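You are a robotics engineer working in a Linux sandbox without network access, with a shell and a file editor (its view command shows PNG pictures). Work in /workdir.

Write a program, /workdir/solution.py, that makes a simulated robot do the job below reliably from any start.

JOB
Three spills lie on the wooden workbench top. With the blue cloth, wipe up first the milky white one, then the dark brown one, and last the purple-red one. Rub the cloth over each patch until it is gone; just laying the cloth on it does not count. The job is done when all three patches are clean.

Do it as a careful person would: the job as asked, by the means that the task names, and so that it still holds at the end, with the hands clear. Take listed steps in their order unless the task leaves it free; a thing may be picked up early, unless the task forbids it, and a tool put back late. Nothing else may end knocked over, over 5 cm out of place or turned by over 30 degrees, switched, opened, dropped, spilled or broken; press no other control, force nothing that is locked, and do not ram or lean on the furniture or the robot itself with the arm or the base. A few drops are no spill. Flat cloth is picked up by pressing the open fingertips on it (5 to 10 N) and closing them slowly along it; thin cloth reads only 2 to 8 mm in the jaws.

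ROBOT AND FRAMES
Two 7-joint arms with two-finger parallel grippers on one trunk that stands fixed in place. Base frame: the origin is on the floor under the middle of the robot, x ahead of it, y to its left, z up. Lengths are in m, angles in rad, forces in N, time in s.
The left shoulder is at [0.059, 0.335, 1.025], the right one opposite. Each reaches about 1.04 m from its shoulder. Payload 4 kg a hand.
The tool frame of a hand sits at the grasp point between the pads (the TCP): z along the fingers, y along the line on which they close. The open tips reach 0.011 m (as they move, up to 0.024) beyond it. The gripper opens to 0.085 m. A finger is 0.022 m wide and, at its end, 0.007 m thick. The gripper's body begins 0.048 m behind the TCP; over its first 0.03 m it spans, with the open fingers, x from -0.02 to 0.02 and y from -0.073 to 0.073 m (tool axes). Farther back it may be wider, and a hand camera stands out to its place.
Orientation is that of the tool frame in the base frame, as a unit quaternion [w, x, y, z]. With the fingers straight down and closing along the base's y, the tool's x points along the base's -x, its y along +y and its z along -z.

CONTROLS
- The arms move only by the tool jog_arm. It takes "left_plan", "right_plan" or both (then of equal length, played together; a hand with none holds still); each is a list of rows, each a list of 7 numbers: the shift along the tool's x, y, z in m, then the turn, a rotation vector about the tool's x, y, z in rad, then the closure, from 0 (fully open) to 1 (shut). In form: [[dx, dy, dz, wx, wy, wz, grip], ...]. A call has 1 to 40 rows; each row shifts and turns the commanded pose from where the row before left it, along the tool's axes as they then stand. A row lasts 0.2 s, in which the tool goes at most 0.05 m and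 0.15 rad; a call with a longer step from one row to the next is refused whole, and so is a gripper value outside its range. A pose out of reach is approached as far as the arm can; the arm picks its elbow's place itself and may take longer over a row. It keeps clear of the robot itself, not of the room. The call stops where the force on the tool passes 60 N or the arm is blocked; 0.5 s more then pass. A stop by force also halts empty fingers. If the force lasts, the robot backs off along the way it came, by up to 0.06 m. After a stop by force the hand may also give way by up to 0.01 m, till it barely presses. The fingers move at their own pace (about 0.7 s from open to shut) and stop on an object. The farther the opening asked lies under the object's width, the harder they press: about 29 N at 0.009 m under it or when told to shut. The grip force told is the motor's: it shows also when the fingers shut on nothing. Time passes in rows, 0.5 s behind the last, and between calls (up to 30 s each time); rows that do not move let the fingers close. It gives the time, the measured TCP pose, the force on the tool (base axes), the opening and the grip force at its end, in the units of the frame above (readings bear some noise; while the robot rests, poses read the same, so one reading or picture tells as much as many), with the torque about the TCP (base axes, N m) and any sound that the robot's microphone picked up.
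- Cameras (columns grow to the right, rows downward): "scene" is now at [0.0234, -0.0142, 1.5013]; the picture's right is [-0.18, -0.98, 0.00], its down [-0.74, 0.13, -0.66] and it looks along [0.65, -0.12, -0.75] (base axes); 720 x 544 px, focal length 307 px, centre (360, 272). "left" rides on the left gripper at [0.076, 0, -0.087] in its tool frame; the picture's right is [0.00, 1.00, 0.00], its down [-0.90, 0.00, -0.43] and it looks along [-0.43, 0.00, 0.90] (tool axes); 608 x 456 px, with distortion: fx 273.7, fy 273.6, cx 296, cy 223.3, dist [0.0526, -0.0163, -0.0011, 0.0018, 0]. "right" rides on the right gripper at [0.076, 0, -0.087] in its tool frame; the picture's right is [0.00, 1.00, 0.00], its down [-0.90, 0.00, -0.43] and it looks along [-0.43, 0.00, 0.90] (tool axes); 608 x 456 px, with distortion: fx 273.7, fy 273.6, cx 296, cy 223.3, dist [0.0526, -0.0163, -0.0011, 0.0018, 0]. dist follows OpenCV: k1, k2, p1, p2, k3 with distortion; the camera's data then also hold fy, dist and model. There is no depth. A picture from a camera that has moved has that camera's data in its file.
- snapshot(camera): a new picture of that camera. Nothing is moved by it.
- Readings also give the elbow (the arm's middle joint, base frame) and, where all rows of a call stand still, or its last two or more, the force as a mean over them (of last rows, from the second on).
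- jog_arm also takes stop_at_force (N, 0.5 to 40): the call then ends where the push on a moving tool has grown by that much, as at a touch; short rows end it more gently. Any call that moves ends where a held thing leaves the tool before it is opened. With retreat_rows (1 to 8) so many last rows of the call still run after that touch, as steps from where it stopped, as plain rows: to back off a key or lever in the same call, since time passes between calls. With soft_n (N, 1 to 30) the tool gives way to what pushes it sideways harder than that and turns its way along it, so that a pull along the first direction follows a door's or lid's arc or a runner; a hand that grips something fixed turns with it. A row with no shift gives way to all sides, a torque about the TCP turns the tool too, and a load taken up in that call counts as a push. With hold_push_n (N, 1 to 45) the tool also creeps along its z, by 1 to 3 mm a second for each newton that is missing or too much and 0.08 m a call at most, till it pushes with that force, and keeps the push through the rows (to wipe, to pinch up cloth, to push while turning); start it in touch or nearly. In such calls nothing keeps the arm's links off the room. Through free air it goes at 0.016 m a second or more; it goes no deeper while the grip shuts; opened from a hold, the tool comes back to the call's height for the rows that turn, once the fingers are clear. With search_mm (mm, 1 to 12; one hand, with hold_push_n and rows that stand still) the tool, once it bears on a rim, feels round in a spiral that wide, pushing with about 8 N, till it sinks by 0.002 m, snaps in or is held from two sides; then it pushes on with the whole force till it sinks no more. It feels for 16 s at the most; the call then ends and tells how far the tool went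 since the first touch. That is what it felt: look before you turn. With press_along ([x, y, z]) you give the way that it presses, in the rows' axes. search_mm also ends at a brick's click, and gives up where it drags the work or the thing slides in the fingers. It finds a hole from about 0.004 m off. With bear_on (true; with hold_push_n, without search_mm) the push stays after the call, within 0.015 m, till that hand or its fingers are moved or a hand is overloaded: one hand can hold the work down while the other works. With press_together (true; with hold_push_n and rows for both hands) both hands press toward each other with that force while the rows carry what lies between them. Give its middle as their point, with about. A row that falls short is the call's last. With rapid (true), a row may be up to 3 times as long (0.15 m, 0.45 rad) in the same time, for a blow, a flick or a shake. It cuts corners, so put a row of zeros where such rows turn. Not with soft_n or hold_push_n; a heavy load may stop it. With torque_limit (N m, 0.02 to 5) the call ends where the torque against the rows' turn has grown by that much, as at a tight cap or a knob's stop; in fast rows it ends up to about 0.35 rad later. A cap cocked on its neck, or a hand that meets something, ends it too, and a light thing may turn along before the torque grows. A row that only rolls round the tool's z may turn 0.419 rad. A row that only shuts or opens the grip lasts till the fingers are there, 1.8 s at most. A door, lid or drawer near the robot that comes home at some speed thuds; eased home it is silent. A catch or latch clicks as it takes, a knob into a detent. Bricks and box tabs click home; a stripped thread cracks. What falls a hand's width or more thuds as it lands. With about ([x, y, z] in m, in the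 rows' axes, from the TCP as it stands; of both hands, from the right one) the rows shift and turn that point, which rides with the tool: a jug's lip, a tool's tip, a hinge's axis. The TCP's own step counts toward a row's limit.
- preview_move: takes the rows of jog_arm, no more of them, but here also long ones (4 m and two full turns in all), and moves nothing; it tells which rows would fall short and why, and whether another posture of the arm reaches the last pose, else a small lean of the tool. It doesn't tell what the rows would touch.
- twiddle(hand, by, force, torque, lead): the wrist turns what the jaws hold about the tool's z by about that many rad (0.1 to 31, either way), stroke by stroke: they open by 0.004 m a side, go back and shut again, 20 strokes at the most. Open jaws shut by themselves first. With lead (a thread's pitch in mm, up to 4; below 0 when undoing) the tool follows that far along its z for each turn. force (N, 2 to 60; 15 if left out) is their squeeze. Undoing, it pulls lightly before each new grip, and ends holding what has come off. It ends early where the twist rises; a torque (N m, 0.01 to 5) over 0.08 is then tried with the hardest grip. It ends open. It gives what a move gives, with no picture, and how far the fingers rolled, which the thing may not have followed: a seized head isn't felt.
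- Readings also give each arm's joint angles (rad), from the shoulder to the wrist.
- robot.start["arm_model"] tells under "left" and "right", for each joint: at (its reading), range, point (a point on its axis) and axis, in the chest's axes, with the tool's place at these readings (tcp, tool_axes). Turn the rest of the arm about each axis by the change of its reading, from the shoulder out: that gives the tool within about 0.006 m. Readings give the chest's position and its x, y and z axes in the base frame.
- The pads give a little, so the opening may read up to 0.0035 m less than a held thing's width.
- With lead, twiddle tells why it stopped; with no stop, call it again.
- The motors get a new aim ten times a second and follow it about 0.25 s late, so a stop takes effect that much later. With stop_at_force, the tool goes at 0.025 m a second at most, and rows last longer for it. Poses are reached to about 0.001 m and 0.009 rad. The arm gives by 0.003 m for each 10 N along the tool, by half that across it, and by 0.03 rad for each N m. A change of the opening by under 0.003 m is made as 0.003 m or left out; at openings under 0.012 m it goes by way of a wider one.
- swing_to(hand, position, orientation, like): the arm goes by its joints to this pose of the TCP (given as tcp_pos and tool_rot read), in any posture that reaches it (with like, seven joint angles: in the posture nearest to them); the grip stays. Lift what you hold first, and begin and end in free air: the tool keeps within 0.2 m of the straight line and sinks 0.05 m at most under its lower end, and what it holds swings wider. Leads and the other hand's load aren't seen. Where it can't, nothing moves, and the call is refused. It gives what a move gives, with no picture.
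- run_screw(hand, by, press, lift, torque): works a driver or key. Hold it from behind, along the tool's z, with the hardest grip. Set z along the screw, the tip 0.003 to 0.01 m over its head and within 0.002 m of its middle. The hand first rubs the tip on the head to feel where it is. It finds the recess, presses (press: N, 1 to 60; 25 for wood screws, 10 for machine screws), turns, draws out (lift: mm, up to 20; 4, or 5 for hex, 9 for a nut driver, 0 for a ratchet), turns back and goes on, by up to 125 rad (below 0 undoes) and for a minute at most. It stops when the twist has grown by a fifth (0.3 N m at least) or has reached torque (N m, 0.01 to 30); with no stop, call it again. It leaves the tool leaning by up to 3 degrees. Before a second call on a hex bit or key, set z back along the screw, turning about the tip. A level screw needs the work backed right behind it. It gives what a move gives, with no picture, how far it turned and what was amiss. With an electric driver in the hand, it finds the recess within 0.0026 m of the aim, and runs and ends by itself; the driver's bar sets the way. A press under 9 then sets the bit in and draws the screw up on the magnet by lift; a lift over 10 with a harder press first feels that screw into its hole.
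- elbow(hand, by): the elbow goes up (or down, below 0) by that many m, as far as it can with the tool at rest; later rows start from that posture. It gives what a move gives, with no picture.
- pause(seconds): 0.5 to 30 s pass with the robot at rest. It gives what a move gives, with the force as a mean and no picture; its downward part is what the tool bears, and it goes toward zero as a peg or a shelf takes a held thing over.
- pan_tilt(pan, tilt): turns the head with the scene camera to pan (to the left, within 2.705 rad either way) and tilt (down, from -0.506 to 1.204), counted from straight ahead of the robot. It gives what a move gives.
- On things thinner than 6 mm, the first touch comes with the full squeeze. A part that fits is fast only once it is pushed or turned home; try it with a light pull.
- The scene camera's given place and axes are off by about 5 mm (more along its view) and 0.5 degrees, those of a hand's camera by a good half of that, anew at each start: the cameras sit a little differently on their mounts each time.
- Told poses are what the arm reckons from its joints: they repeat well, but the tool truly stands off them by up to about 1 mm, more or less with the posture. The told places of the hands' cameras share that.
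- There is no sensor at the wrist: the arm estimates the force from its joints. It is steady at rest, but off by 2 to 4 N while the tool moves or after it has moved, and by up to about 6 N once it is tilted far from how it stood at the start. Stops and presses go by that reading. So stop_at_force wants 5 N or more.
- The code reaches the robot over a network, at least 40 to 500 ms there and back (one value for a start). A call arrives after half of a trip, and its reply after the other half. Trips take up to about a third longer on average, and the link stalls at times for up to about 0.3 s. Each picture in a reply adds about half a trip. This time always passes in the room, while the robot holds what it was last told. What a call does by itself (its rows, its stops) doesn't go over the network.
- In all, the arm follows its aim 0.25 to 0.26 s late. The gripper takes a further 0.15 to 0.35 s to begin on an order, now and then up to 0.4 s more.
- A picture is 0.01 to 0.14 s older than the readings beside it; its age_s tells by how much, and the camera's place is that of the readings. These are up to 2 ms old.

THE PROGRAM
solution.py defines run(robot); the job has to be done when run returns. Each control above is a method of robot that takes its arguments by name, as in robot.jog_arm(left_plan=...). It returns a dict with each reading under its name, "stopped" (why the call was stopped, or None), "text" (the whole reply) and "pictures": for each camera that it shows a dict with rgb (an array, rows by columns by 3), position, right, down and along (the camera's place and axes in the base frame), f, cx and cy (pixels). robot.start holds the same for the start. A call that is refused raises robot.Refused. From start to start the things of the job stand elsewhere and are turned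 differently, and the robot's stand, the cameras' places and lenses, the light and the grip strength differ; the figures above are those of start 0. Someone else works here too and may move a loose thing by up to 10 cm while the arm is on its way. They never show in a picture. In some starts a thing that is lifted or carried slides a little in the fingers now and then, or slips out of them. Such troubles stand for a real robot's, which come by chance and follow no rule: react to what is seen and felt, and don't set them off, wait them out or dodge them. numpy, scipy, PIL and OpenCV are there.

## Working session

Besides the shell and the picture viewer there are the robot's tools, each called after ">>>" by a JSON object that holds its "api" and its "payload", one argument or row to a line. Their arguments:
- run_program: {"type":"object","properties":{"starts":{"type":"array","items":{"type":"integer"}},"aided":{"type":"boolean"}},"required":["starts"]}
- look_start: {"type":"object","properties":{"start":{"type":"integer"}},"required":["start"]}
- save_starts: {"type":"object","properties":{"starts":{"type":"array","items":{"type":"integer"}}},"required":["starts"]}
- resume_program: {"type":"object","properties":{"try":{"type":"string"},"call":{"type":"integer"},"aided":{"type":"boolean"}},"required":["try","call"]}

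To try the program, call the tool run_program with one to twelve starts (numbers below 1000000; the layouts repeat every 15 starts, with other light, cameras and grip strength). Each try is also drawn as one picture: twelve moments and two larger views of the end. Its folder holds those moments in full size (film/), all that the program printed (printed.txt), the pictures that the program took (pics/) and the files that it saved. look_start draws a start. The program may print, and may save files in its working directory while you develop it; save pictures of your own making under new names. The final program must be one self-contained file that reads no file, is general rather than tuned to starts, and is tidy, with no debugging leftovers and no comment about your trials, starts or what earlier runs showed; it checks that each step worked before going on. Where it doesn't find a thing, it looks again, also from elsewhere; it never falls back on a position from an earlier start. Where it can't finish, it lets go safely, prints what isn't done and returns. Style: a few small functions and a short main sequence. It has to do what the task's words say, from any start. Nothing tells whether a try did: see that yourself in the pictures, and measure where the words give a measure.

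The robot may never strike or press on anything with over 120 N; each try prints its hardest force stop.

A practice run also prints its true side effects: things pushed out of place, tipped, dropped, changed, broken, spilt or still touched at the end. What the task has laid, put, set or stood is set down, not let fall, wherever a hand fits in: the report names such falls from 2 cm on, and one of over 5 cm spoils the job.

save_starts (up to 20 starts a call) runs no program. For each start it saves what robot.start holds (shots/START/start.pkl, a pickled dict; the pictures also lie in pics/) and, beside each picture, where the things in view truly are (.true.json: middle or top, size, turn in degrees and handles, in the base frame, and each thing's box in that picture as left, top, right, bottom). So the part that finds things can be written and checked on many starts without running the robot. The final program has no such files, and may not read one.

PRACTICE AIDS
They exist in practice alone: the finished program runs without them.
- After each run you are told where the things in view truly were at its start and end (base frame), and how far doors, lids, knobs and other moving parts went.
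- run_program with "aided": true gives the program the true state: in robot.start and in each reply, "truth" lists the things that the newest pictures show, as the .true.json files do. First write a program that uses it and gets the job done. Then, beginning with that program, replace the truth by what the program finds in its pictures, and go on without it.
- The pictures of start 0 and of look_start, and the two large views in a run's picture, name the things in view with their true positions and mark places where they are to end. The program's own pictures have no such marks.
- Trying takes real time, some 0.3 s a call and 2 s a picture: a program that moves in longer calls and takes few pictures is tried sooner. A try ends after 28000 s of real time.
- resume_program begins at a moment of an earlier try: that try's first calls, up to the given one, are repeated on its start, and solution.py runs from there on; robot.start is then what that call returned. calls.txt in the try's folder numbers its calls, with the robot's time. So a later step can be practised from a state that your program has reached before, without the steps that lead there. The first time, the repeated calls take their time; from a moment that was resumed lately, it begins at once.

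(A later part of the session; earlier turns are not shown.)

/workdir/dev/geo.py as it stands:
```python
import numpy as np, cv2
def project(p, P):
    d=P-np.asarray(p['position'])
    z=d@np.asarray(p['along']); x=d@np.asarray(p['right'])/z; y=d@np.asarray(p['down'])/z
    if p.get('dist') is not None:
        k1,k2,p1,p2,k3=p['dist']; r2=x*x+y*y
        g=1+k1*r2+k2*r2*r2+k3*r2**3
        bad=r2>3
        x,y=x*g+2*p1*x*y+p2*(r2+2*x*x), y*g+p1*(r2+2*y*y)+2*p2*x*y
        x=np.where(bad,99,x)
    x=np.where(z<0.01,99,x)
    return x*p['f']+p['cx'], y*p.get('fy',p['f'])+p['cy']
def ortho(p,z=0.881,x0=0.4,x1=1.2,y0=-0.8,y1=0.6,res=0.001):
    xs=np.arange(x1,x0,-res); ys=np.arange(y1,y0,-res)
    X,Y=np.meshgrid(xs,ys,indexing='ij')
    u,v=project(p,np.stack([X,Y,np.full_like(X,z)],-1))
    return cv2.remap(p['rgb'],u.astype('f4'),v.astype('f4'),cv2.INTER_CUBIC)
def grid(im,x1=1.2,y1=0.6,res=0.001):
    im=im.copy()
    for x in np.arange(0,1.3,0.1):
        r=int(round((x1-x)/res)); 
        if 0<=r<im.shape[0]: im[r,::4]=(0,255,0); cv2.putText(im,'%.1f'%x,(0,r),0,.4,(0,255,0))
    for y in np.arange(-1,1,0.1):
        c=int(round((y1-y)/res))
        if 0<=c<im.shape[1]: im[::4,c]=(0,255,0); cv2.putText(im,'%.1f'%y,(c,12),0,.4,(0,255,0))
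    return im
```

View /workdir/dev/o.png

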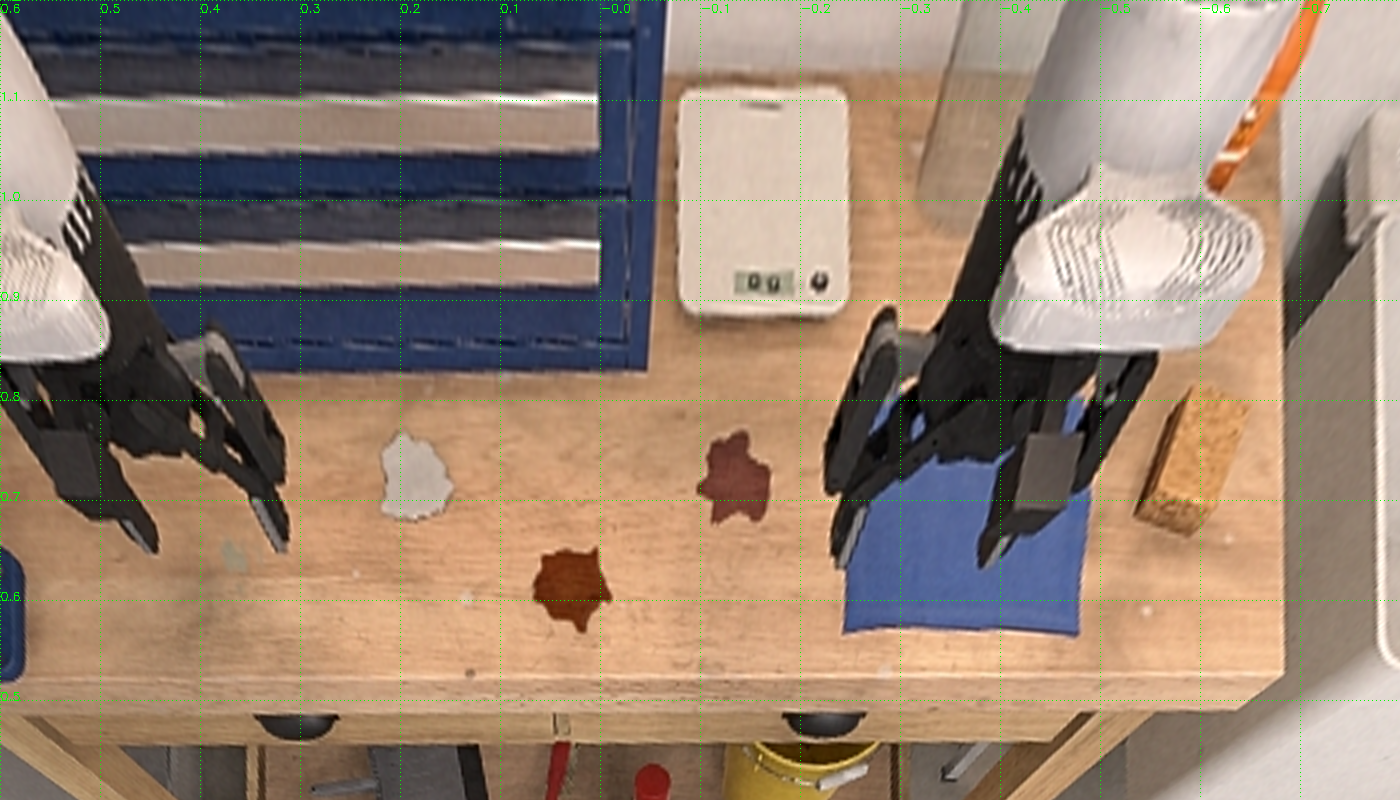

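```bash
cd /workdir; cat > dev/kin.py <<'E'
import numpy as np, pickle
from scipy.spatial.transform import Rotation as Rot
from scipy.optimize import least_squares
d=pickle.load(open('/workdir/shots/0/start.pkl','rb'))
M=d['arm_model']; C=np.array(d['chest position'])
def fk(h,q):
    m=M[h]; R=np.eye(3); t=np.zeros(3); pts=[]
    for a,p,ax,qq in zip(m['at'],m['point'],m['axis'],q):
        p=np.array(p); ax=np.array(ax)/np.linalg.norm(ax)
        pts.append(R@p+t+C)
        r=Rot.from_rotvec(ax*(qq-a)).as_matrix()
        t=t+R@(p-r@p); R=R@r
    return R@np.array(m['tcp'])+t+C, R@np.array(m['tool_axes']).T, pts
def ik(h,p,R,q0):
    lo,hi=np.array(M[h]['range']).T
    def f(q):
        a,b,_=fk(h,q)
        return np.r_[(a-p),0.3*Rot.from_matrix(b.T@R).as_rotvec(),1e-3*(q-q0)]
    s=least_squares(f,np.clip(q0,lo+1e-3,hi-1e-3),bounds=(lo,hi))
    return s.x,np.linalg.norm(s.fun[:6])
def tool(az,tilt,roll):
    # fingers lean outward along az by tilt; roll 0: camera toward robot
    R0=np.array([[-1,0,0],[0,1,0],[0,0,-1.]]).T
    return Rot.from_euler('z',az).as_matrix()@Rot.from_euler('y',-tilt).as_matrix()@R0@Rot.from_euler('z',roll).as_matrix()
if __name__=='__main__':
    np.set_printoptions(precision=2,suppress=True)
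    q0=np.array(M['right']['at']); q0[6]-=np.pi
    for name,p in dict(cloth=(0.792,-0.422),white=(0.86,0.21),whitec=(0.82,0.185),brown=(0.712,0.03),purple=(0.82,-0.135)).items():
        az=np.arctan2(p[1]+0.335,p[0]-0.06)
        for tilt in (0,10,20,30,40,50,55,60):
            q,e=ik('right',np.array([*p,0.90]),tool(az,np.radians(tilt),np.pi),q0)
            print(name,tilt,q,round(e,4))
E
python3 dev/kin.py
```

```text
cloth 0 [-0.1   1.3   1.13  0.03 -1.12  1.78  0.02] 0.0178
cloth 10 [-0.24  1.11 -0.49  0.55  0.46  1.36 -0.13] 0.0
cloth 20 [-0.32  0.96 -0.5   0.95  0.51  0.98 -0.25] 0.0
cloth 30 [-0.36  0.86 -0.47  1.23  0.6   0.63 -0.39] 0.0
cloth 40 [-0.28  0.78 -0.26  1.46  0.65  0.26 -0.54] 0.0
cloth 50 [-0.09  0.75  0.07  1.65  0.32 -0.14 -0.34] 0.0
cloth 55 [-0.07  0.77  0.1   1.72  0.18 -0.31 -0.22] 0.0
cloth 60 [-0.08  0.79  0.08  1.78  0.09 -0.48 -0.12] 0.0
white 0 [ 0.63  1.38  2.23  0.03 -2.22  1.38 -0.01] 0.1728
white 10 [ 0.63  1.39  2.19  0.03 -2.18  1.28 -0.  ] 0.1358
white 20 [ 0.63  1.4   2.12  0.03 -2.12  1.19 -0.  ] 0.0995
white 30 [ 0.63  1.41  2.    0.03 -1.99  1.08  0.  ] 0.064
white 40 [ 0.62  1.42  1.64  0.03 -1.64  0.96  0.01] 0.0297
white 50 [ 0.56  1.41 -0.47  0.18  0.51  0.7  -0.06] 0.0001
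white 55 [ 0.5   1.32 -0.45  0.48  0.65  0.44 -0.26] 0.0
white 60 [ 0.51  1.27 -0.31  0.64  0.71  0.23 -0.44] 0.0
whitec 0 [ 0.63  1.36  2.19  0.03 -2.18  1.46 -0.  ] 0.1403
whitec 10 [ 0.63  1.37  2.12  0.03 -2.11  1.37 -0.  ] 0.103
whitec 20 [ 0.63  1.37  1.99  0.03 -1.99  1.28  0.  ] 0.0661
whitec 30 [ 0.63  1.38  1.6   0.03 -1.6   1.17  0.01] 0.0298
whitec 40 [ 0.54  1.32 -0.49  0.27  0.52  0.88 -0.08] 0.0
whitec 50 [ 0.46  1.18 -0.44  0.74  0.72  0.43 -0.38] 0.0
whitec 55 [ 0.5   1.14 -0.27  0.87  0.72  0.22 -0.52] 0.0
whitec 60 [ 0.35  1.21 -0.66  0.96  1.82  0.32 -1.29] 0.0
brown 0 [ 0.53  1.3   1.35  0.03 -1.34  1.78  0.01] 0.0226
brown 10 [ 0.4   1.15 -0.53  0.47  0.5   1.4  -0.12] 0.0
brown 20 [ 0.29  1.   -0.58  0.91  0.59  1.01 -0.28] 0.0
brown 30 [ 0.24  0.9  -0.56  1.2   0.7   0.68 -0.44] 0.0
brown 40 [ 0.31  0.81 -0.34  1.43  0.79  0.3  -0.63] 0.0
brown 50 [-0.05  1.06 -1.05  1.59  2.02  0.67 -1.45] 0.0
brown 55 [ 0.54  0.78  0.06  1.69  0.13 -0.29 -0.15] 0.0
brown 60 [ 0.51  0.8   0.01  1.75  0.03 -0.46 -0.03] 0.0
purple 0 [ 0.29  1.32  1.86  0.03 -1.85  1.71  0.  ] 0.0496
purple 10 [ 0.26  1.31  0.65  0.03 -0.65  1.6   0.02] 0.0123
purple 20 [ 0.12  1.11 -0.52  0.62  0.52  1.14 -0.17] 0.0
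purple 30 [ 0.04  0.98 -0.53  0.99  0.63  0.76 -0.33] 0.0
purple 40 [ 0.05  0.9  -0.39  1.25  0.73  0.4  -0.53] 0.0
purple 50 [-0.18  1.02 -0.84  1.44  1.86  0.5  -1.38] 0.0
purple 55 [ 0.29  0.84  0.08  1.54  0.23 -0.2  -0.26] 0.0
purple 60 [ 0.29  0.86  0.07  1.6   0.1  -0.37 -0.13] 0.0
```

```bash
cd /workdir; cat > dev/lib.py <<'E'
import numpy as np, cv2, time, pickle
from scipy.spatial.transform import Rotation as Rot
np.set_printoptions(precision=4,suppress=True,linewidth=200)
def tool(az,tilt,roll=np.pi):
    R0=np.diag([-1.,1,-1])
    return Rot.from_euler('z',az).as_matrix()@Rot.from_euler('y',-tilt).as_matrix()@R0@Rot.from_euler('z',roll).as_matrix()
class B:
    def __init__(s,robot):
        s.r=robot; s.last=robot.start; s.grip={h:(1.0 if robot.start[h+'_gripper_width']<0.04 else 0.0) for h in('left','right')}; s.n=0
    def pose(s,h):
        w,x,y,z=s.last[h+'_tool_rot']
        return np.array(s.last[h+'_tcp_pos']),Rot.from_quat([x,y,z,w]).as_matrix()
    def call(s,name,**k):
        r=getattr(s.r,name)(**k)
        if 'right_tcp_pos' in r: s.last=r
        return r
    def rows(s,h,way,step=0.045,turn=0.14,start=None):
        p,R=start or s.pose(h); rows=[]
        for q,Q in way:
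            q=np.array(q,float); Q=R if Q is None else Q
            w=Rot.from_matrix(R.T@Q).as_rotvec()
            n=max(1,int(np.ceil(max(np.linalg.norm(q-p)/step,np.linalg.norm(w)/turn))))
            d=(q-p)/n; dR=Rot.from_rotvec(w/n).as_matrix()
            for i in range(n):
                rows.append([*map(float,R.T@d),*map(float,w/n),s.grip[h]]); R=R@dR
            p=q
        return rows
    def play(s,h,rows,**k):
        for i in range(0,len(rows),40):
            r=s.call('jog_arm',**{h+'_plan':rows[i:i+40]},**k)
            s.show(h,r)
            if r['stopped']: break
        return r
    def go(s,h,*way,step=0.045,turn=0.14,**k):
        return s.play(h,s.rows(h,way,step,turn),**k)
    def show(s,h,r):
        print('t',r['t'],h,r[h+'_tcp_pos'],'F',r[h+'_ft_force'],'w',r[h+'_gripper_width'],r[h+'_gripper_force'],'q',r[h+'_joint angles'],'stop',r['stopped'],list(r.get('pictures',{})))
        ex=[l for l in r['text'].split('\n') if not l.startswith(('left_','right_','t:','chest','head pan'))]
        if ex: print('    ',ex)
    def snap(s,c):
        r=s.call('snapshot',camera=c)
        for t in r.get('truth',[]) or []:
            if 'cloth' in t['name']: print('   truth',t)
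        return r['pictures'][c]
E
cat > dev/e1.py <<'E'
def run(robot):
    b=B(robot)
    print(robot.start.get('truth'))
    c=np.array([t for t in robot.start['truth'] if 'cloth' in t['name']][0]['centre'])
    b.go('left',((0.40,0.50,1.15),None))
    p,R=b.pose('right')
    b.go('right',((0.45,-0.40,1.15),tool(0,0,-np.pi/2)),((0.45,-0.45,1.15),tool(0,0.3,np.pi)))
    b.call('pan_tilt',pan=0.0,tilt=0.72)
    b.snap('scene')
    Q=tool(0,np.radians(15))
    b.go('right',((c[0]-0.08,c[1],1.10),tool(0,0.45)))
    b.snap('right')
    b.go('right',((c[0],c[1],0.92),Q))
    b.snap('right')
    b.go('right',((c[0],c[1],0.87),Q),step=0.003,stop_at_force=6)
    rows=[[0,0,0,0,0,0,g] for g in np.linspace(0,1,20)]+[[0,0,0,0,0,0,1]]*3
    b.grip['right']=1.0
    b.play('right',rows,hold_push_n=7)
    b.snap('right')
    b.go('right',((c[0],c[1],0.95),None),step=0.02)
    b.snap('right')
    b.go('right',((c[0]-0.05,c[1],1.12),tool(0,0.5)),step=0.03)
    b.snap('right');b.snap('scene')
E
cat dev/lib.py dev/e1.py > solution.py
```

```text
(no output)
```

>>> {"api": "run_program", "payload": {
  "starts": [0],
  "aided": true
}}

```text
start 0: the program ran to its end; ended at 25 s after 19 calls; force stops 0; side effects: none; picture: runs/003_start0/film.png
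truly, at the start (base frame, m): microfibre cloth middle [0.792, -0.372, 0.883], its own corners [[0.669, -0.246, 0.883], [0.665, -0.485, 0.883], [0.906, -0.492, 0.883], [0.911, -0.253, 0.883]], 100% lying open
truly, at the end (base frame, m): microfibre cloth middle [0.792, -0.372, 0.883], its own corners [[0.669, -0.246, 0.883], [0.665, -0.485, 0.883], [0.906, -0.492, 0.883], [0.911, -0.253, 0.883]], 100% lying open; vice screw bar middle [0.558, 0.67, 0.926], turned to -0.0 degrees (shut 0.0, open 200.0); vice jaw middle [0.633, 0.67, 0.95], slid to -0.0 (shut 0.0, open 0.08)
truly, parts that move: vice screw bar turns from 0 (shut) to 200 (open) degrees: -0 at the start, -0 to -0 on the way, -0 at the end; vice jaw slides from 0 (shut) to 80 (open) mm: -0 at the start, -0 to -0 on the way, -0 at the end
ts allow a turn about the tool's z of: [6.283, 0.0]"]
t 17.2 right [0.4243, -0.3161, 1.0683] F [-1.3, 1.3, 1.9] w 0.0852 0.0 q [-0.696, 1.073, -2.189, 1.682, 1.023, 2.042, 3.063] stop None []
     ["right joints allow a turn about the tool's z of: [6.283, 0.0]"]
t 23.0 right [0.4256, -0.3159, 1.0429] F [-1.6, 0.3, 2.7] w 0.0 20.7 q [-0.702, 1.119, -2.166, 1.738, 1.044, 2.009, 3.054] stop None []
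     ["right joints allow a turn about the tool's z of: [6.283, 0.0]"]
   truth {'name': 'microfibre cloth', 'centre': [0.792, -0.372, 0.883], 'corners': [[0.911, -0.253, 0.883], [0.669, -0.246, 0.883], [0.665, -0.485, 0.883], [0.906, -0.492, 0.883]], 'top_z': 0.885, 'own_corners': [[0.669, -0.246, 0.883], [0.665, -0.485, 0.883], [0.906, -0.492, 0.883], [0.911, -0.253, 0.883]], 'lies_open': 1.0}
t 24.0 right [0.4437, -0.3177, 1.0373] F [-2.4, 0.4, 0.9] w 0.0 21.4 q [-0.667, 1.164, -2.171, 1.705, 1.105, 2.049, 3.061] stop None []
     ['right hand out of reach, approached as far as the arm can: row 2 (row 2: joint 6, 7 at its end (1 is at the shoulder); short by 0.02 m and 0.0 rad)', "right joints allow a turn about the tool's z of: [6.283, 0.0]"]
   truth {'name': 'microfibre cloth', 'centre': [0.792, -0.372, 0.883], 'corners': [[0.911, -0.253, 0.883], [0.669, -0.246, 0.883], [0.665, -0.485, 0.883], [0.906, -0.492, 0.883]], 'top_z': 0.885, 'own_corners': [[0.669, -0.246, 0.883], [0.665, -0.485, 0.883], [0.906, -0.492, 0.883], [0.911, -0.253, 0.883]], 'lies_open': 1.0}
t 24.8 right [0.4436, -0.3178, 1.0376] F [-2.4, 0.4, 0.9] w 0.0 20.4 q [-0.667, 1.162, -2.171, 1.705, 1.105, 2.047, 3.061] stop None []
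     ['right hand out of reach, approached as far as the arm can: row 1 (row 1: joint 6, 7 at its end (1 is at the shoulder); short by 0.021 m and 0.14 rad)', "right joints allow a turn about the tool's z of: [6.283, 0.0]"]
   truth {'name': 'microfibre cloth', 'centre': [0.792, -0.372, 0.883], 'corners': [[0.911, -0.253, 0.883], [0.669, -0.246, 0.883], [0.665, -0.485, 0.883], [0.906, -0.492, 0.883]], 'top_z': 0.885, 'own_corners': [[0.669, -0.246, 0.883], [0.665, -0.485, 0.883], [0.906, -0.492, 0.883], [0.911, -0.253, 0.883]], 'lies_open': 1.0}
   truth {'name': 'microfibre cloth', 'centre': [0.792, -0.372, 0.883], 'corners': [[0.911, -0.253, 0.883], [0.669, -0.246, 0.883], [0.665, -0.485, 0.883], [0.906, -0.492, 0.883]], 'top_z': 0.885, 'own_corners': [[0.669, -0.246, 0.883], [0.665, -0.485, 0.883], [0.906, -0.492, 0.883], [0.911, -0.253, 0.883]], 'lies_open': 1.0}
```

```bash
cd /workdir; cut -c1-330 runs/003_start0/printed.txt | head -30; cat runs/003_start0/calls.txt | cut -c1-200; ls runs/003_start0/*
```

```text
[{'name': 'microfibre cloth', 'centre': [0.792, -0.372, 0.883], 'corners': [[0.911, -0.253, 0.883], [0.669, -0.246, 0.883], [0.665, -0.485, 0.883], [0.906, -0.492, 0.883]], 'top_z': 0.885, 'own_corners': [[0.669, -0.246, 0.883], [0.665, -0.485, 0.883], [0.906, -0.492, 0.883], [0.911, -0.253, 0.883]], 'lies_open': 1.0}]
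t 3.1 left [0.4, 0.4984, 1.1495] F [-1.6, 1.2, 2.2] w 0.0852 0.1 q [-1.344, 0.518, -1.548, 1.328, 0.531, 1.772, 3.056] stop None []
     ["left joints allow a turn about the tool's z of: [0.349, -6.283]"]
t 5.8 right [0.4459, -0.3013, 1.1227] F [-0.2, -1.3, -0.1] w 0.0852 0.1 q [-0.658, 0.929, -2.046, 1.396, 0.932, 2.051, 3.058] stop None []
     ['right hand out of reach, approached as far as the arm can: row 8 (row 8: joint 6, 7 at its end (1 is at the shoulder); short by 0.012 m and 0.07 rad)', "right joints allow a turn about the tool's z of: [6.283, 0.0]"]
   truth {'name': 'microfibre cloth', 'centre': [0.792, -0.372, 0.883], 'corners': [[0.911, -0.253, 0.883], [0.669, -0.246, 0.883], [0.665, -0.485, 0.883], [0.906, -0.492, 0.883]], 'top_z': 0.885, 'own_corners': [[0.669, -0.246, 0.883], [0.665, -0.485, 0.883], [0.906, -0.492, 0.883], [0.911, -0.253, 0.883]], 'lies_open': 1.0}
t 7.8 right [0.4465, -0.3007, 1.1215] F [-0.8, -1.2, -0.2] w 0.0852 0.1 q [-0.66, 0.929, -2.047, 1.405, 0.937, 2.046, 3.063] stop None []
     ['right hand out of reach, approached as far as the arm can: row 1 (row 1: joint 6, 7 at its end (1 is at the shoulder); short by 0.017 m and 0.14 rad)', "right joints allow a turn about the tool's z of: [6.283, 0.0]"]
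   truth {'name': 'microfibre cloth', 'centre': [0.792, -0.372, 0.883], 'corners': [[0.911, -0.253, 0.883], [0.669, -0.246, 0.883], [0.665, -0.485, 0.883], [0.906, -0.492, 0.883]], 'top_z': 0.885, 'own_corners': [[0.669, -0.246, 0.883], [0.665, -0.485, 0.883], [0.906, -0.492, 0.883], [0.911, -0.253, 0.883]], 'lies_open': 1.0}
t 8.6 right [0.4465, -0.3002, 1.121] F [-1.0, -1.3, -0.4] w 0.0852 0.1 q [-0.658, 0.929, -2.047, 1.405, 0.937, 2.044, 3.061] stop None []
     ['right hand out of reach, approached as far as the arm can: row 1 (row 1: joint 6, 7 at its end (1 is at the shoulder); short by 0.025 m and 0.14 rad)', "right joints allow a turn about the tool's z of: [6.283, 0.0]"]
   truth {'name': 'microfibre cloth', 'centre': [0.792, -0.372, 0.883], 'corners': [[0.911, -0.253, 0.883], [0.669, -0.246, 0.883], [0.665, -0.485, 0.883], [0.906, -0.492, 0.883]], 'top_z': 0.885, 'own_corners': [[0.669, -0.246, 0.883], [0.665, -0.485, 0.883], [0.906, -0.492, 0.883], [0.911, -0.253, 0.883]], 'lies_open': 1.0}
t 9.6 right [0.4477, -0.2995, 1.1181] F [-0.6, -0.3, 0.0] w 0.0852 0.0 q [-0.651, 0.942, -2.056, 1.412, 0.948, 2.049, 3.06] stop None []
     ['right hand out of reach, approached as far as the arm can: row 2 (row 2: joint 6, 7 at its end (1 is at the shoulder); short by 0.004 m and 0.017 rad)', "right joints allow a turn about the tool's z of: [6.283, 0.0]"]
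t 10.6 right [0.4484, -0.3004, 1.1144] F [-0.7, 0.2, 0.5] w 0.0852 0.0 q [-0.658, 0.948, -2.059, 1.429, 0.955, 2.039, 3.063] stop None []
     ['right hand out of reach, approached as far as the arm can: row 2 (row 2: joint 6, 7 at its end (1 is at the shoulder); short by 0.004 m and 0.017 rad)', "right joints allow a turn about the tool's z of: [6.283, 0.0]"]
t 11.5 right [0.4477, -0.3018, 1.1119] F [0.2, 0.5, 0.3] w 0.0852 0.0 q [-0.654, 0.963, -2.079, 1.447, 0.972, 2.047, 3.06] stop None []
     ['right hand out of reach, approached as far as the arm can: row 2 (row 2: joint 6, 7 at its end (1 is at the shoulder); short by 0.004 m and 0.017 rad)', "right joints allow a turn about the tool's z of: [6.283, 0.0]"]
t 17.2 right [0.4243, -0.3161, 1.0683] F [-1.3, 1.3, 1.9] w 0.0852 0.0 q [-0.696, 1.073, -2.189, 1.682, 1.023, 2.042, 3.063] stop None []
     ["right joints allow a turn about the tool's z of: [6.283, 0.0]"]
t 23.0 right [0.4256, -0.3159, 1.0429] F [-1.6, 0.3, 2.7] w 0.0 20.7 q [-0.702, 1.119, -2.166, 1.738, 1.044, 2.009, 3.054] stop None []
     ["right joints allow a turn about the tool's z of: [6.283, 0.0]"]
   truth {'name': 'microfibre cloth', 'centre': [0.792, -0.372, 0.883], 'corners': [[0.911, -0.253, 0.883], [0.669, -0.246, 0.883], [0.665, -0.485, 0.883], [0.906, -0.492, 0.883]], 'top_z': 0.885, 'own_corners': [[0.669, -0.246, 0.883], [0.665, -0.485, 0.883], [0.906, -0.492, 0.883], [0.911, -0.253, 0.883]], 'lies_open': 1.0}
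t 24.0 right [0.4437, -0.3177, 1.0373] F [-2.4, 0.4, 0.9] w 0.0 21.4 q [-0.667, 1.164, -2.171, 1.705, 1.105, 2.049, 3.061] stop None []
     ['right hand out of reach, approached as far as the arm can: row 2 (row 2: joint 6, 7 at its end (1 is at the shoulder); short by 0.02 m and 0.0 rad)', "right joints allow a turn about the tool's z of: [6.283, 0.0]"]
   truth {'name': 'microfibre cloth', 'centre': [0.792, -0.372, 0.883], 'corners': [[0.911, -0.253, 0.883], [0.669, -0.246, 0.883], [0.665, -0.485, 0.883], [0.906, -0.492, 0.883]], 'top_z': 0.885, 'own_corners': [[0.669, -0.246, 0.883], [0.665, -0.485, 0.883], [0.906, -0.492, 0.883], [0.911, -0.253, 0.883]], 'lies_open': 1.0}
t 24.8 right [0.4436, -0.3178, 1.0376] F [-2.4, 0.4, 0.9] w 0.0 20.4 q [-0.667, 1.162, -2.171, 1.705, 1.105, 2.047, 3.061] stop None []
     ['right hand out of reach, approached as far as the arm can: row 1 (row 1: joint 6, 7 at its end (1 is at the shoulder); short by 0.021 m and 0.14 rad)', "right joints allow a turn about the tool's z of: [6.283, 0.0]"]
   truth {'name': 'microfibre cloth', 'centre': [0.792, -0.372, 0.883], 'corners': [[0.911, -0.253, 0.883], [0.669, -0.246, 0.883], [0.665, -0.485, 0.883], [0.906, -0.492, 0.883]], 'top_z': 0.885, 'own_corners': [[0.669, -0.246, 0.883], [0.665, -0.485, 0.883], [0.906, -0.492, 0.883], [0.911, -0.253, 0.883]], 'lies_open': 1.0}
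   truth {'name': 'microfibre cloth', 'centre': [0.792, -0.372, 0.883], 'corners': [[0.911, -0.253, 0.883], [0.669, -0.246, 0.883], [0.665, -0.485, 0.883], [0.906, -0.492, 0.883]], 'top_z': 0.885, 'own_corners': [[0.669, -0.246, 0.883], [0.665, -0.485, 0.883], [0.906, -0.492, 0.883], [0.911, -0.253, 0.883]], 'lies_open': 1.0}
1 3.1 s jog_arm
2 5.8 s jog_arm
3 7.0 s pan_tilt
4 7.0 s snapshot
5 7.8 s jog_arm
6 7.8 s snapshot
7 8.6 s jog_arm
8 8.7 s snapshot
9 9.6 s jog_arm
10 10.6 s jog_arm
11 11.5 s jog_arm
12 17.2 s jog_arm
13 23.0 s jog_arm
14 23.0 s snapshot
15 24.0 s jog_arm
16 24.1 s snapshot
17 24.8 s jog_arm
18 24.9 s snapshot
19 24.9 s snapshot
runs/003_start0/calls.txt
runs/003_start0/film.png
runs/003_start0/printed.txt
runs/003_start0/solution.py

runs/003_start0/film:
00_0s.png
01_6s.png
02_6s.png
03_7s.png
04_7s.png
05_17s.png
06_17s.png
07_23s.png
08_23s.png
09_25s.png
10_25s.png
11_25s.png

runs/003_start0/pics:
000_left.json
000_left.png
000_right.json
000_right.png
000_scene.json
000_scene.png
005_scene.json
005_scene.png
007_right.json
007_right.png
009_right.json
009_right.png
017_right.json
017_right.png
019_right.json
019_right.png
021_right.json
021_right.png
022_scene.json
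022_scene.png
```

```bash
cd /workdir; python3 - <<'E'
s=open('dev/lib.py').read()
s=s.replace("if not l.startswith(('left_','right_','t:','chest','head pan'))]","if not l.startswith(('left_','right_','t:','chest','head pan')) and 'allow a turn' not in l]")
s=s.replace("print('   truth',t)","print('   truth',t['centre'],t.get('own_corners'),t.get('top_z'),t.get('lies_open'))")
s=s.replace(",list(r.get('pictures',{})))",")")
open('dev/lib.py','w').write(s)
s=open('dev/e1.py').read()
s=s.replace("tool(0,0,-np.pi/2)","tool(0,0,np.pi/2)").replace("    print(robot.start.get('truth'))\n","").replace("((0.40,0.50,1.15),None)","((0.40,0.50,1.15),tool(0,0,-np.pi/2))")
open('dev/e1.py','w').write(s)
E
cat dev/lib.py dev/e1.py > solution.py
```

```text
(no output)
```

>>> {"api": "run_program", "payload": {
  "starts": [0],
  "aided": true
}}

```text
start 0: the program ran to its end; ended at 30 s after 16 calls; force stops 0; side effects: rag is still touched; rag was laid on the spill, not wiped over it; picture: runs/004_start0/film.png
truly, at the start (base frame, m): microfibre cloth middle [0.792, -0.372, 0.883], its own corners [[0.669, -0.246, 0.883], [0.665, -0.485, 0.883], [0.906, -0.492, 0.883], [0.911, -0.253, 0.883]], 100% lying open
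truly, at the end (base frame, m): microfibre cloth middle [0.753, -0.373, 1.053], its own corners [[0.712, -0.331, 0.971], [0.709, -0.407, 0.968], [0.788, -0.359, 0.985], [0.808, -0.338, 0.989]], 24% lying open; vice screw bar middle [0.558, 0.67, 0.926], turned to -0.0 degrees (shut 0.0, open 200.0); sanding block middle [0.828, -0.59, 0.895], turned -20.0 degrees; vice jaw middle [0.633, 0.67, 0.95], slid to -0.0 (shut 0.0, open 0.08); sponge middle [1.0, -0.48, 0.896]; kitchen scale tare button middle [1.002, -0.225, 0.899], slid to -0.0 (shut 0.0, open 0.002); right workbench drawer middle [0.858, -0.272, 0.741], slid to 0.0 (shut 0.0, open 0.385); measuring jug middle [1.128, -0.39, 0.952], turned -60.0 degrees
truly, parts that move: vice screw bar turns from 0 (shut) to 200 (open) degrees: -0 at the start, -0 to -0 on the way, -0 at the end; vice jaw slides from 0 (shut) to 80 (open) mm: -0 at the start, -0 to -0 on the way, -0 at the end; right workbench drawer slides from 0 (shut) to 385 (open) mm: 0 at the start, 0 to 0 on the way, 0 at the end; kitchen scale tare button slides from 0 (shut) to 2 (open) mm: -0 at the start, -0 to -0 on the way, -0 at the end; small spray bottle trigger turns from 0 (shut) to 20 (open) degrees: -0 at the start, -0 to -0 on the way, -0 at the end; bucket handle turns from 93 (shut) to -93 (open) degrees: 93 at the start, 93 to 93 on the way, 93 at the end
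t 3.2 left [0.4001, 0.4999, 1.1505] F [-1.1, 1.4, 1.5] w 0.0852 0.1 q [-0.796, 0.185, -0.421, 1.337, 0.077, 1.639, 1.957] stop None
t 8.5 right [0.45, -0.45, 1.1508] F [-0.8, 0.4, -0.5] w 0.0852 0.0 q [-0.471, 0.019, -0.086, 1.55, -0.117, 1.295, 0.401] stop None
   truth [0.792, -0.372, 0.883] [[0.669, -0.246, 0.883], [0.665, -0.485, 0.883], [0.906, -0.492, 0.883], [0.911, -0.253, 0.883]] 0.885 1.0
t 12.5 right [0.7117, -0.3725, 1.101] F [-0.3, 1.5, 0.8] w 0.0852 0.1 q [-0.157, 0.517, -0.134, 1.094, 0.044, 1.089, 0.044] stop None
   truth [0.792, -0.372, 0.883] [[0.669, -0.246, 0.883], [0.665, -0.485, 0.883], [0.906, -0.492, 0.883], [0.911, -0.253, 0.883]] 0.885 1.0
t 14.1 right [0.7922, -0.3723, 0.9207] F [-1.5, 0.3, 0.2] w 0.0852 0.1 q [-0.098, 0.955, -0.091, 0.778, 0.066, 1.147, 0.037] stop None
   truth [0.792, -0.372, 0.883] [[0.669, -0.246, 0.883], [0.665, -0.485, 0.883], [0.906, -0.492, 0.883], [0.911, -0.253, 0.883]] 0.885 1.0
t 16.8 right [0.7925, -0.3727, 0.8972] F [-2.2, 0.9, 2.7] w 0.0852 0.5 q [-0.11, 0.972, -0.122, 0.82, 0.099, 1.089, 0.019] stop stopped in row 10 (right hand): the force on the tool changed by as much as was asked; the commanded pose now lies on the row's line, as far along as the tool got
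     ["stopped in row 10 (right hand): the force on the tool changed by as much as was asked; the commanded pose now lies on the row's line, as far along as the tool got"]
t 25.7 right [0.7911, -0.3732, 0.9096] F [0.7, -0.1, 6.9] w 0.0068 29.0 q [-0.108, 0.958, -0.119, 0.81, 0.098, 1.112, 0.017] stop None
   truth [0.794, -0.373, 0.887] [[0.702, -0.255, 0.883], [0.699, -0.485, 0.883], [0.874, -0.483, 0.883], [0.883, -0.26, 0.885]] 0.915 0.76
t 27.7 right [0.7922, -0.3703, 0.9431] F [-1.2, 0.7, 0.0] w 0.0068 28.4 q [-0.099, 0.944, -0.117, 0.731, 0.094, 1.206, 0.017] stop None
   truth [0.794, -0.37, 0.899] [[0.702, -0.264, 0.883], [0.706, -0.474, 0.883], [0.87, -0.472, 0.883], [0.875, -0.266, 0.883]] 0.941 0.66
t 29.9 right [0.742, -0.3725, 1.1205] F [-0.7, 1.5, -0.7] w 0.0068 29.0 q [-0.154, 0.565, -0.15, 0.974, 0.063, 1.114, 0.038] stop None
   truth [0.752, -0.373, 1.052] [[0.707, -0.333, 0.971], [0.707, -0.407, 0.968], [0.788, -0.357, 0.986], [0.801, -0.339, 0.988]] 1.121 0.23
   truth [0.753, -0.373, 1.053] [[0.712, -0.331, 0.971], [0.708, -0.407, 0.968], [0.788, -0.358, 0.986], [0.804, -0.337, 0.988]] 1.121 0.24
```

```bash
cd /workdir; ls runs/004_start0/pics; cat > dev/tile.py <<'E'
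import sys,cv2,numpy as np,os
# tile.py out cols scale files...
out,cols,sc=sys.argv[1],int(sys.argv[2]),float(sys.argv[3]); ims=[]
for f in sys.argv[4:]:
    im=cv2.imread(f); im=cv2.resize(im,None,fx=sc,fy=sc,interpolation=cv2.INTER_AREA if sc<1 else cv2.INTER_CUBIC)
    cv2.putText(im,os.path.basename(f),(5,15),0,.5,(0,255,0),1); ims.append(im)
H=max(i.shape[0] for i in ims); W=max(i.shape[1] for i in ims)
R=(len(ims)+cols-1)//cols; o=np.zeros((R*H,cols*W,3),'u1')
for k,i in enumerate(ims): o[k//cols*H:k//cols*H+i.shape[0],k%cols*W:k%cols*W+i.shape[1]]=i
cv2.imwrite(out,o)
E
python3 dev/tile.py dev/t.png 3 0.8 $(ls runs/004_start0/pics/*.png | grep -v 000_)
```

```text
000_left.json
000_left.png
000_right.json
000_right.png
000_scene.json
000_scene.png
005_scene.json
005_scene.png
007_right.json
007_right.png
009_right.json
009_right.png
014_right.json
014_right.png
016_right.json
016_right.png
018_right.json
018_right.png
019_scene.json
019_scene.png
```

View /workdir/dev/t.png

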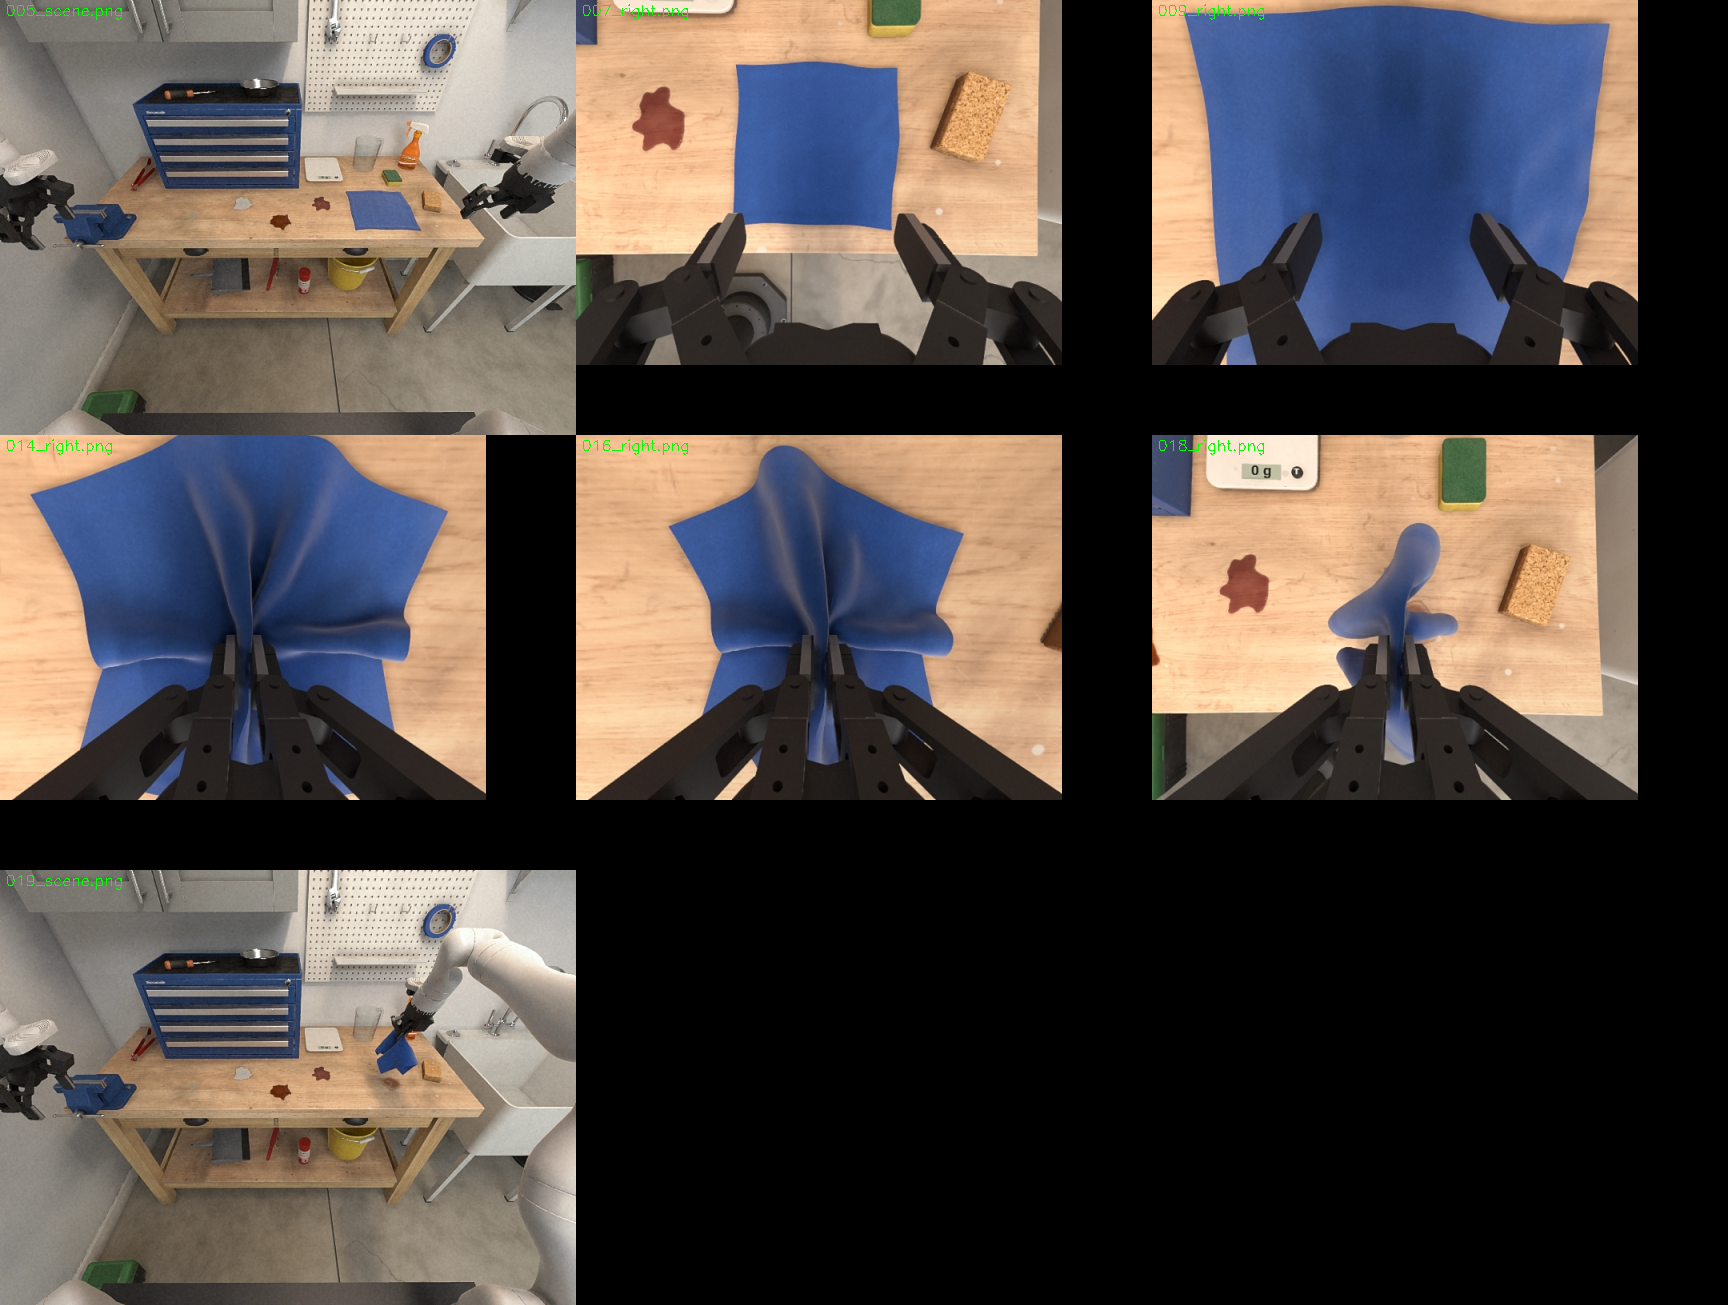

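```bash
cd /workdir; cat >> dev/geo.py <<'E'
import json
def load(f):
    p=json.load(open(f[:-4]+'.json')); p['rgb']=cv2.imread(f)[:,:,::-1].copy(); return p
E
python3 -c "
import sys; sys.path.insert(0,'dev')
from geo import *
p=load('runs/004_start0/pics/019_scene.png')
cv2.imwrite('dev/o.png',grid(ortho(p))[:,:,::-1])
"
```

```text
(no output)
```

View /workdir/dev/o.png

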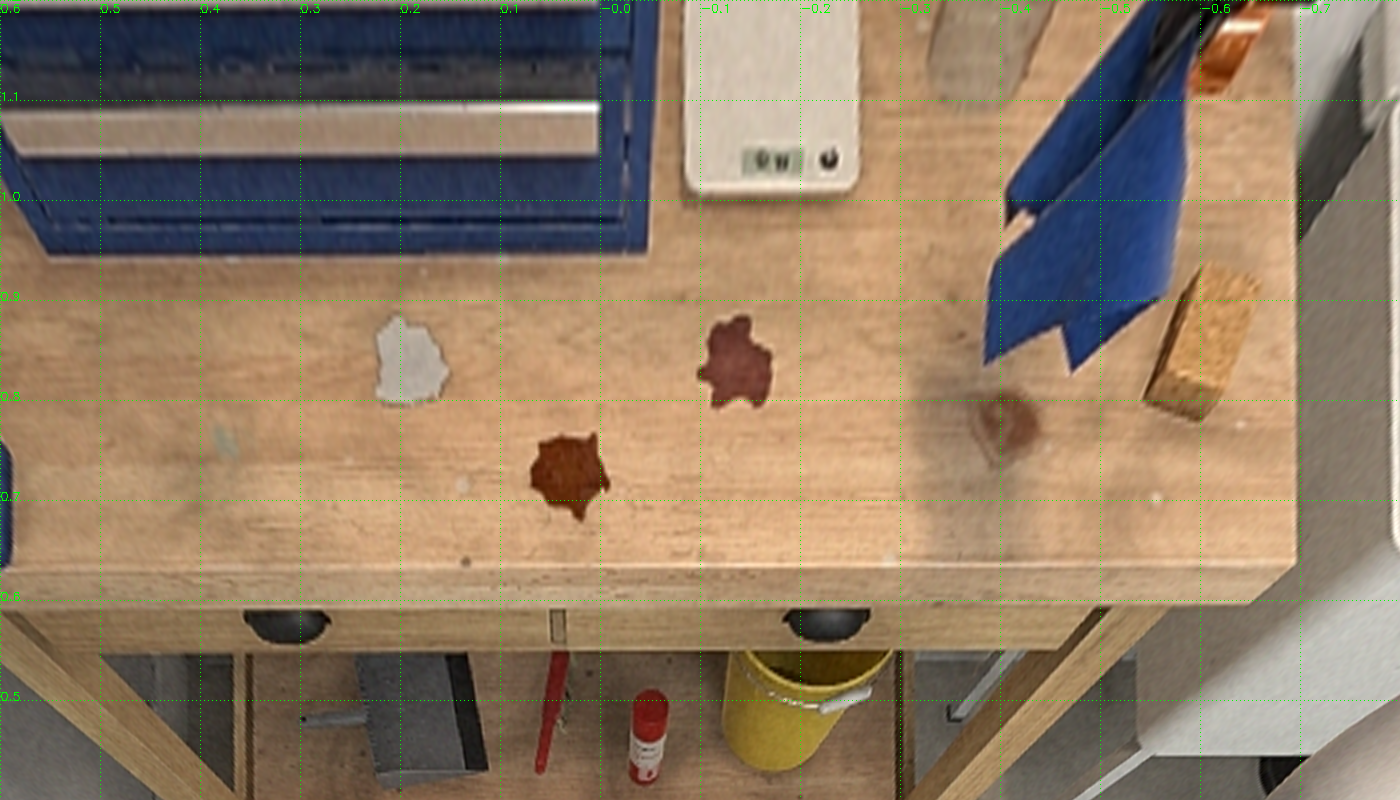

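View /workdir/runs/004_start0/film.png

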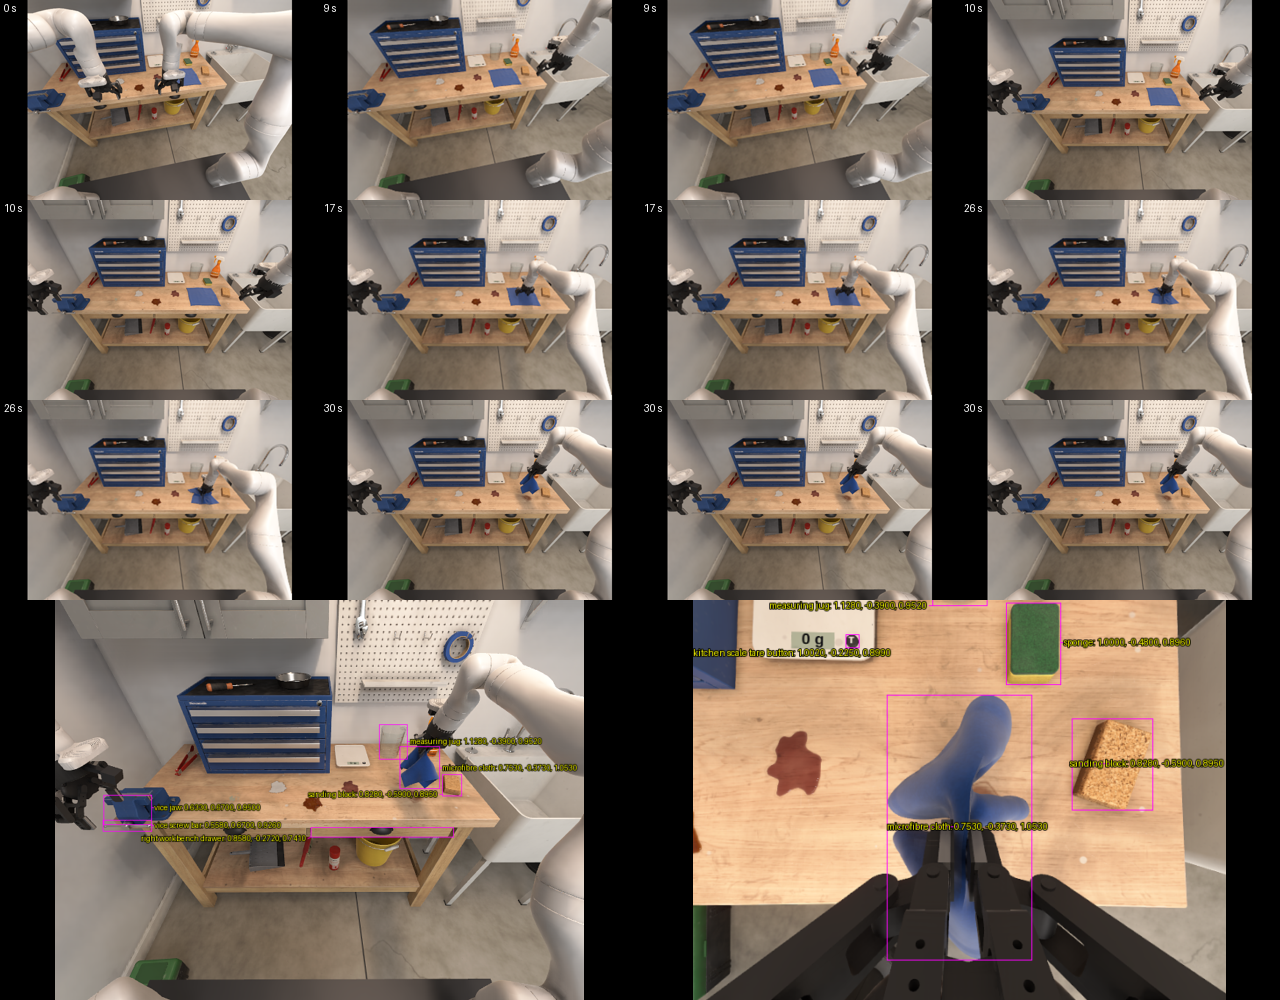

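```bash
cd /workdir; cat > dev/e2.py <<'E'
def run(robot):
    b=B(robot)
    w=np.array([0.82,0.187])
    az=np.arctan2(w[1]+0.335,w[0]-0.06)
    b.go('left',((0.50,0.50,1.15),tool(-0.5,0.5,-np.pi*0.9)),((0.62,0.45,1.08),tool(-0.9,1.1,-np.pi)))
    Q=tool(az,np.radians(55))
    u=np.array([np.cos(az),np.sin(az)]); v=np.array([-u[1],u[0]])
    b.go('right',((0.72,-0.1,1.12),tool(0.3,0.8)),((*(w-0.12*u),1.12),Q))
    b.snap('right'); b.snap('left')
    s=w+0.06*v
    b.go('right',((*s,1.10),Q),((*s,0.925),Q),step=0.03)
    b.go('right',((*s,0.88),Q),step=0.003,stop_at_force=6)
    b.snap('left')
    p,R=b.pose('right')
    dn=[float(x) for x in R.T@[0,0,-1]]
    b.go('right',((*(w-0.06*v),p[2]),None),step=0.015,hold_push_n=10,press_along=dn)
    b.snap('left'); b.snap('right')
    p,R=b.pose('right')
    b.go('right',((p[0],p[1],1.08),Q),((*(w-0.12*u),1.12),Q))
    b.snap('right'); b.snap('left')
E
cat dev/lib.py dev/e2.py > solution.py
```

```text
(no output)
```

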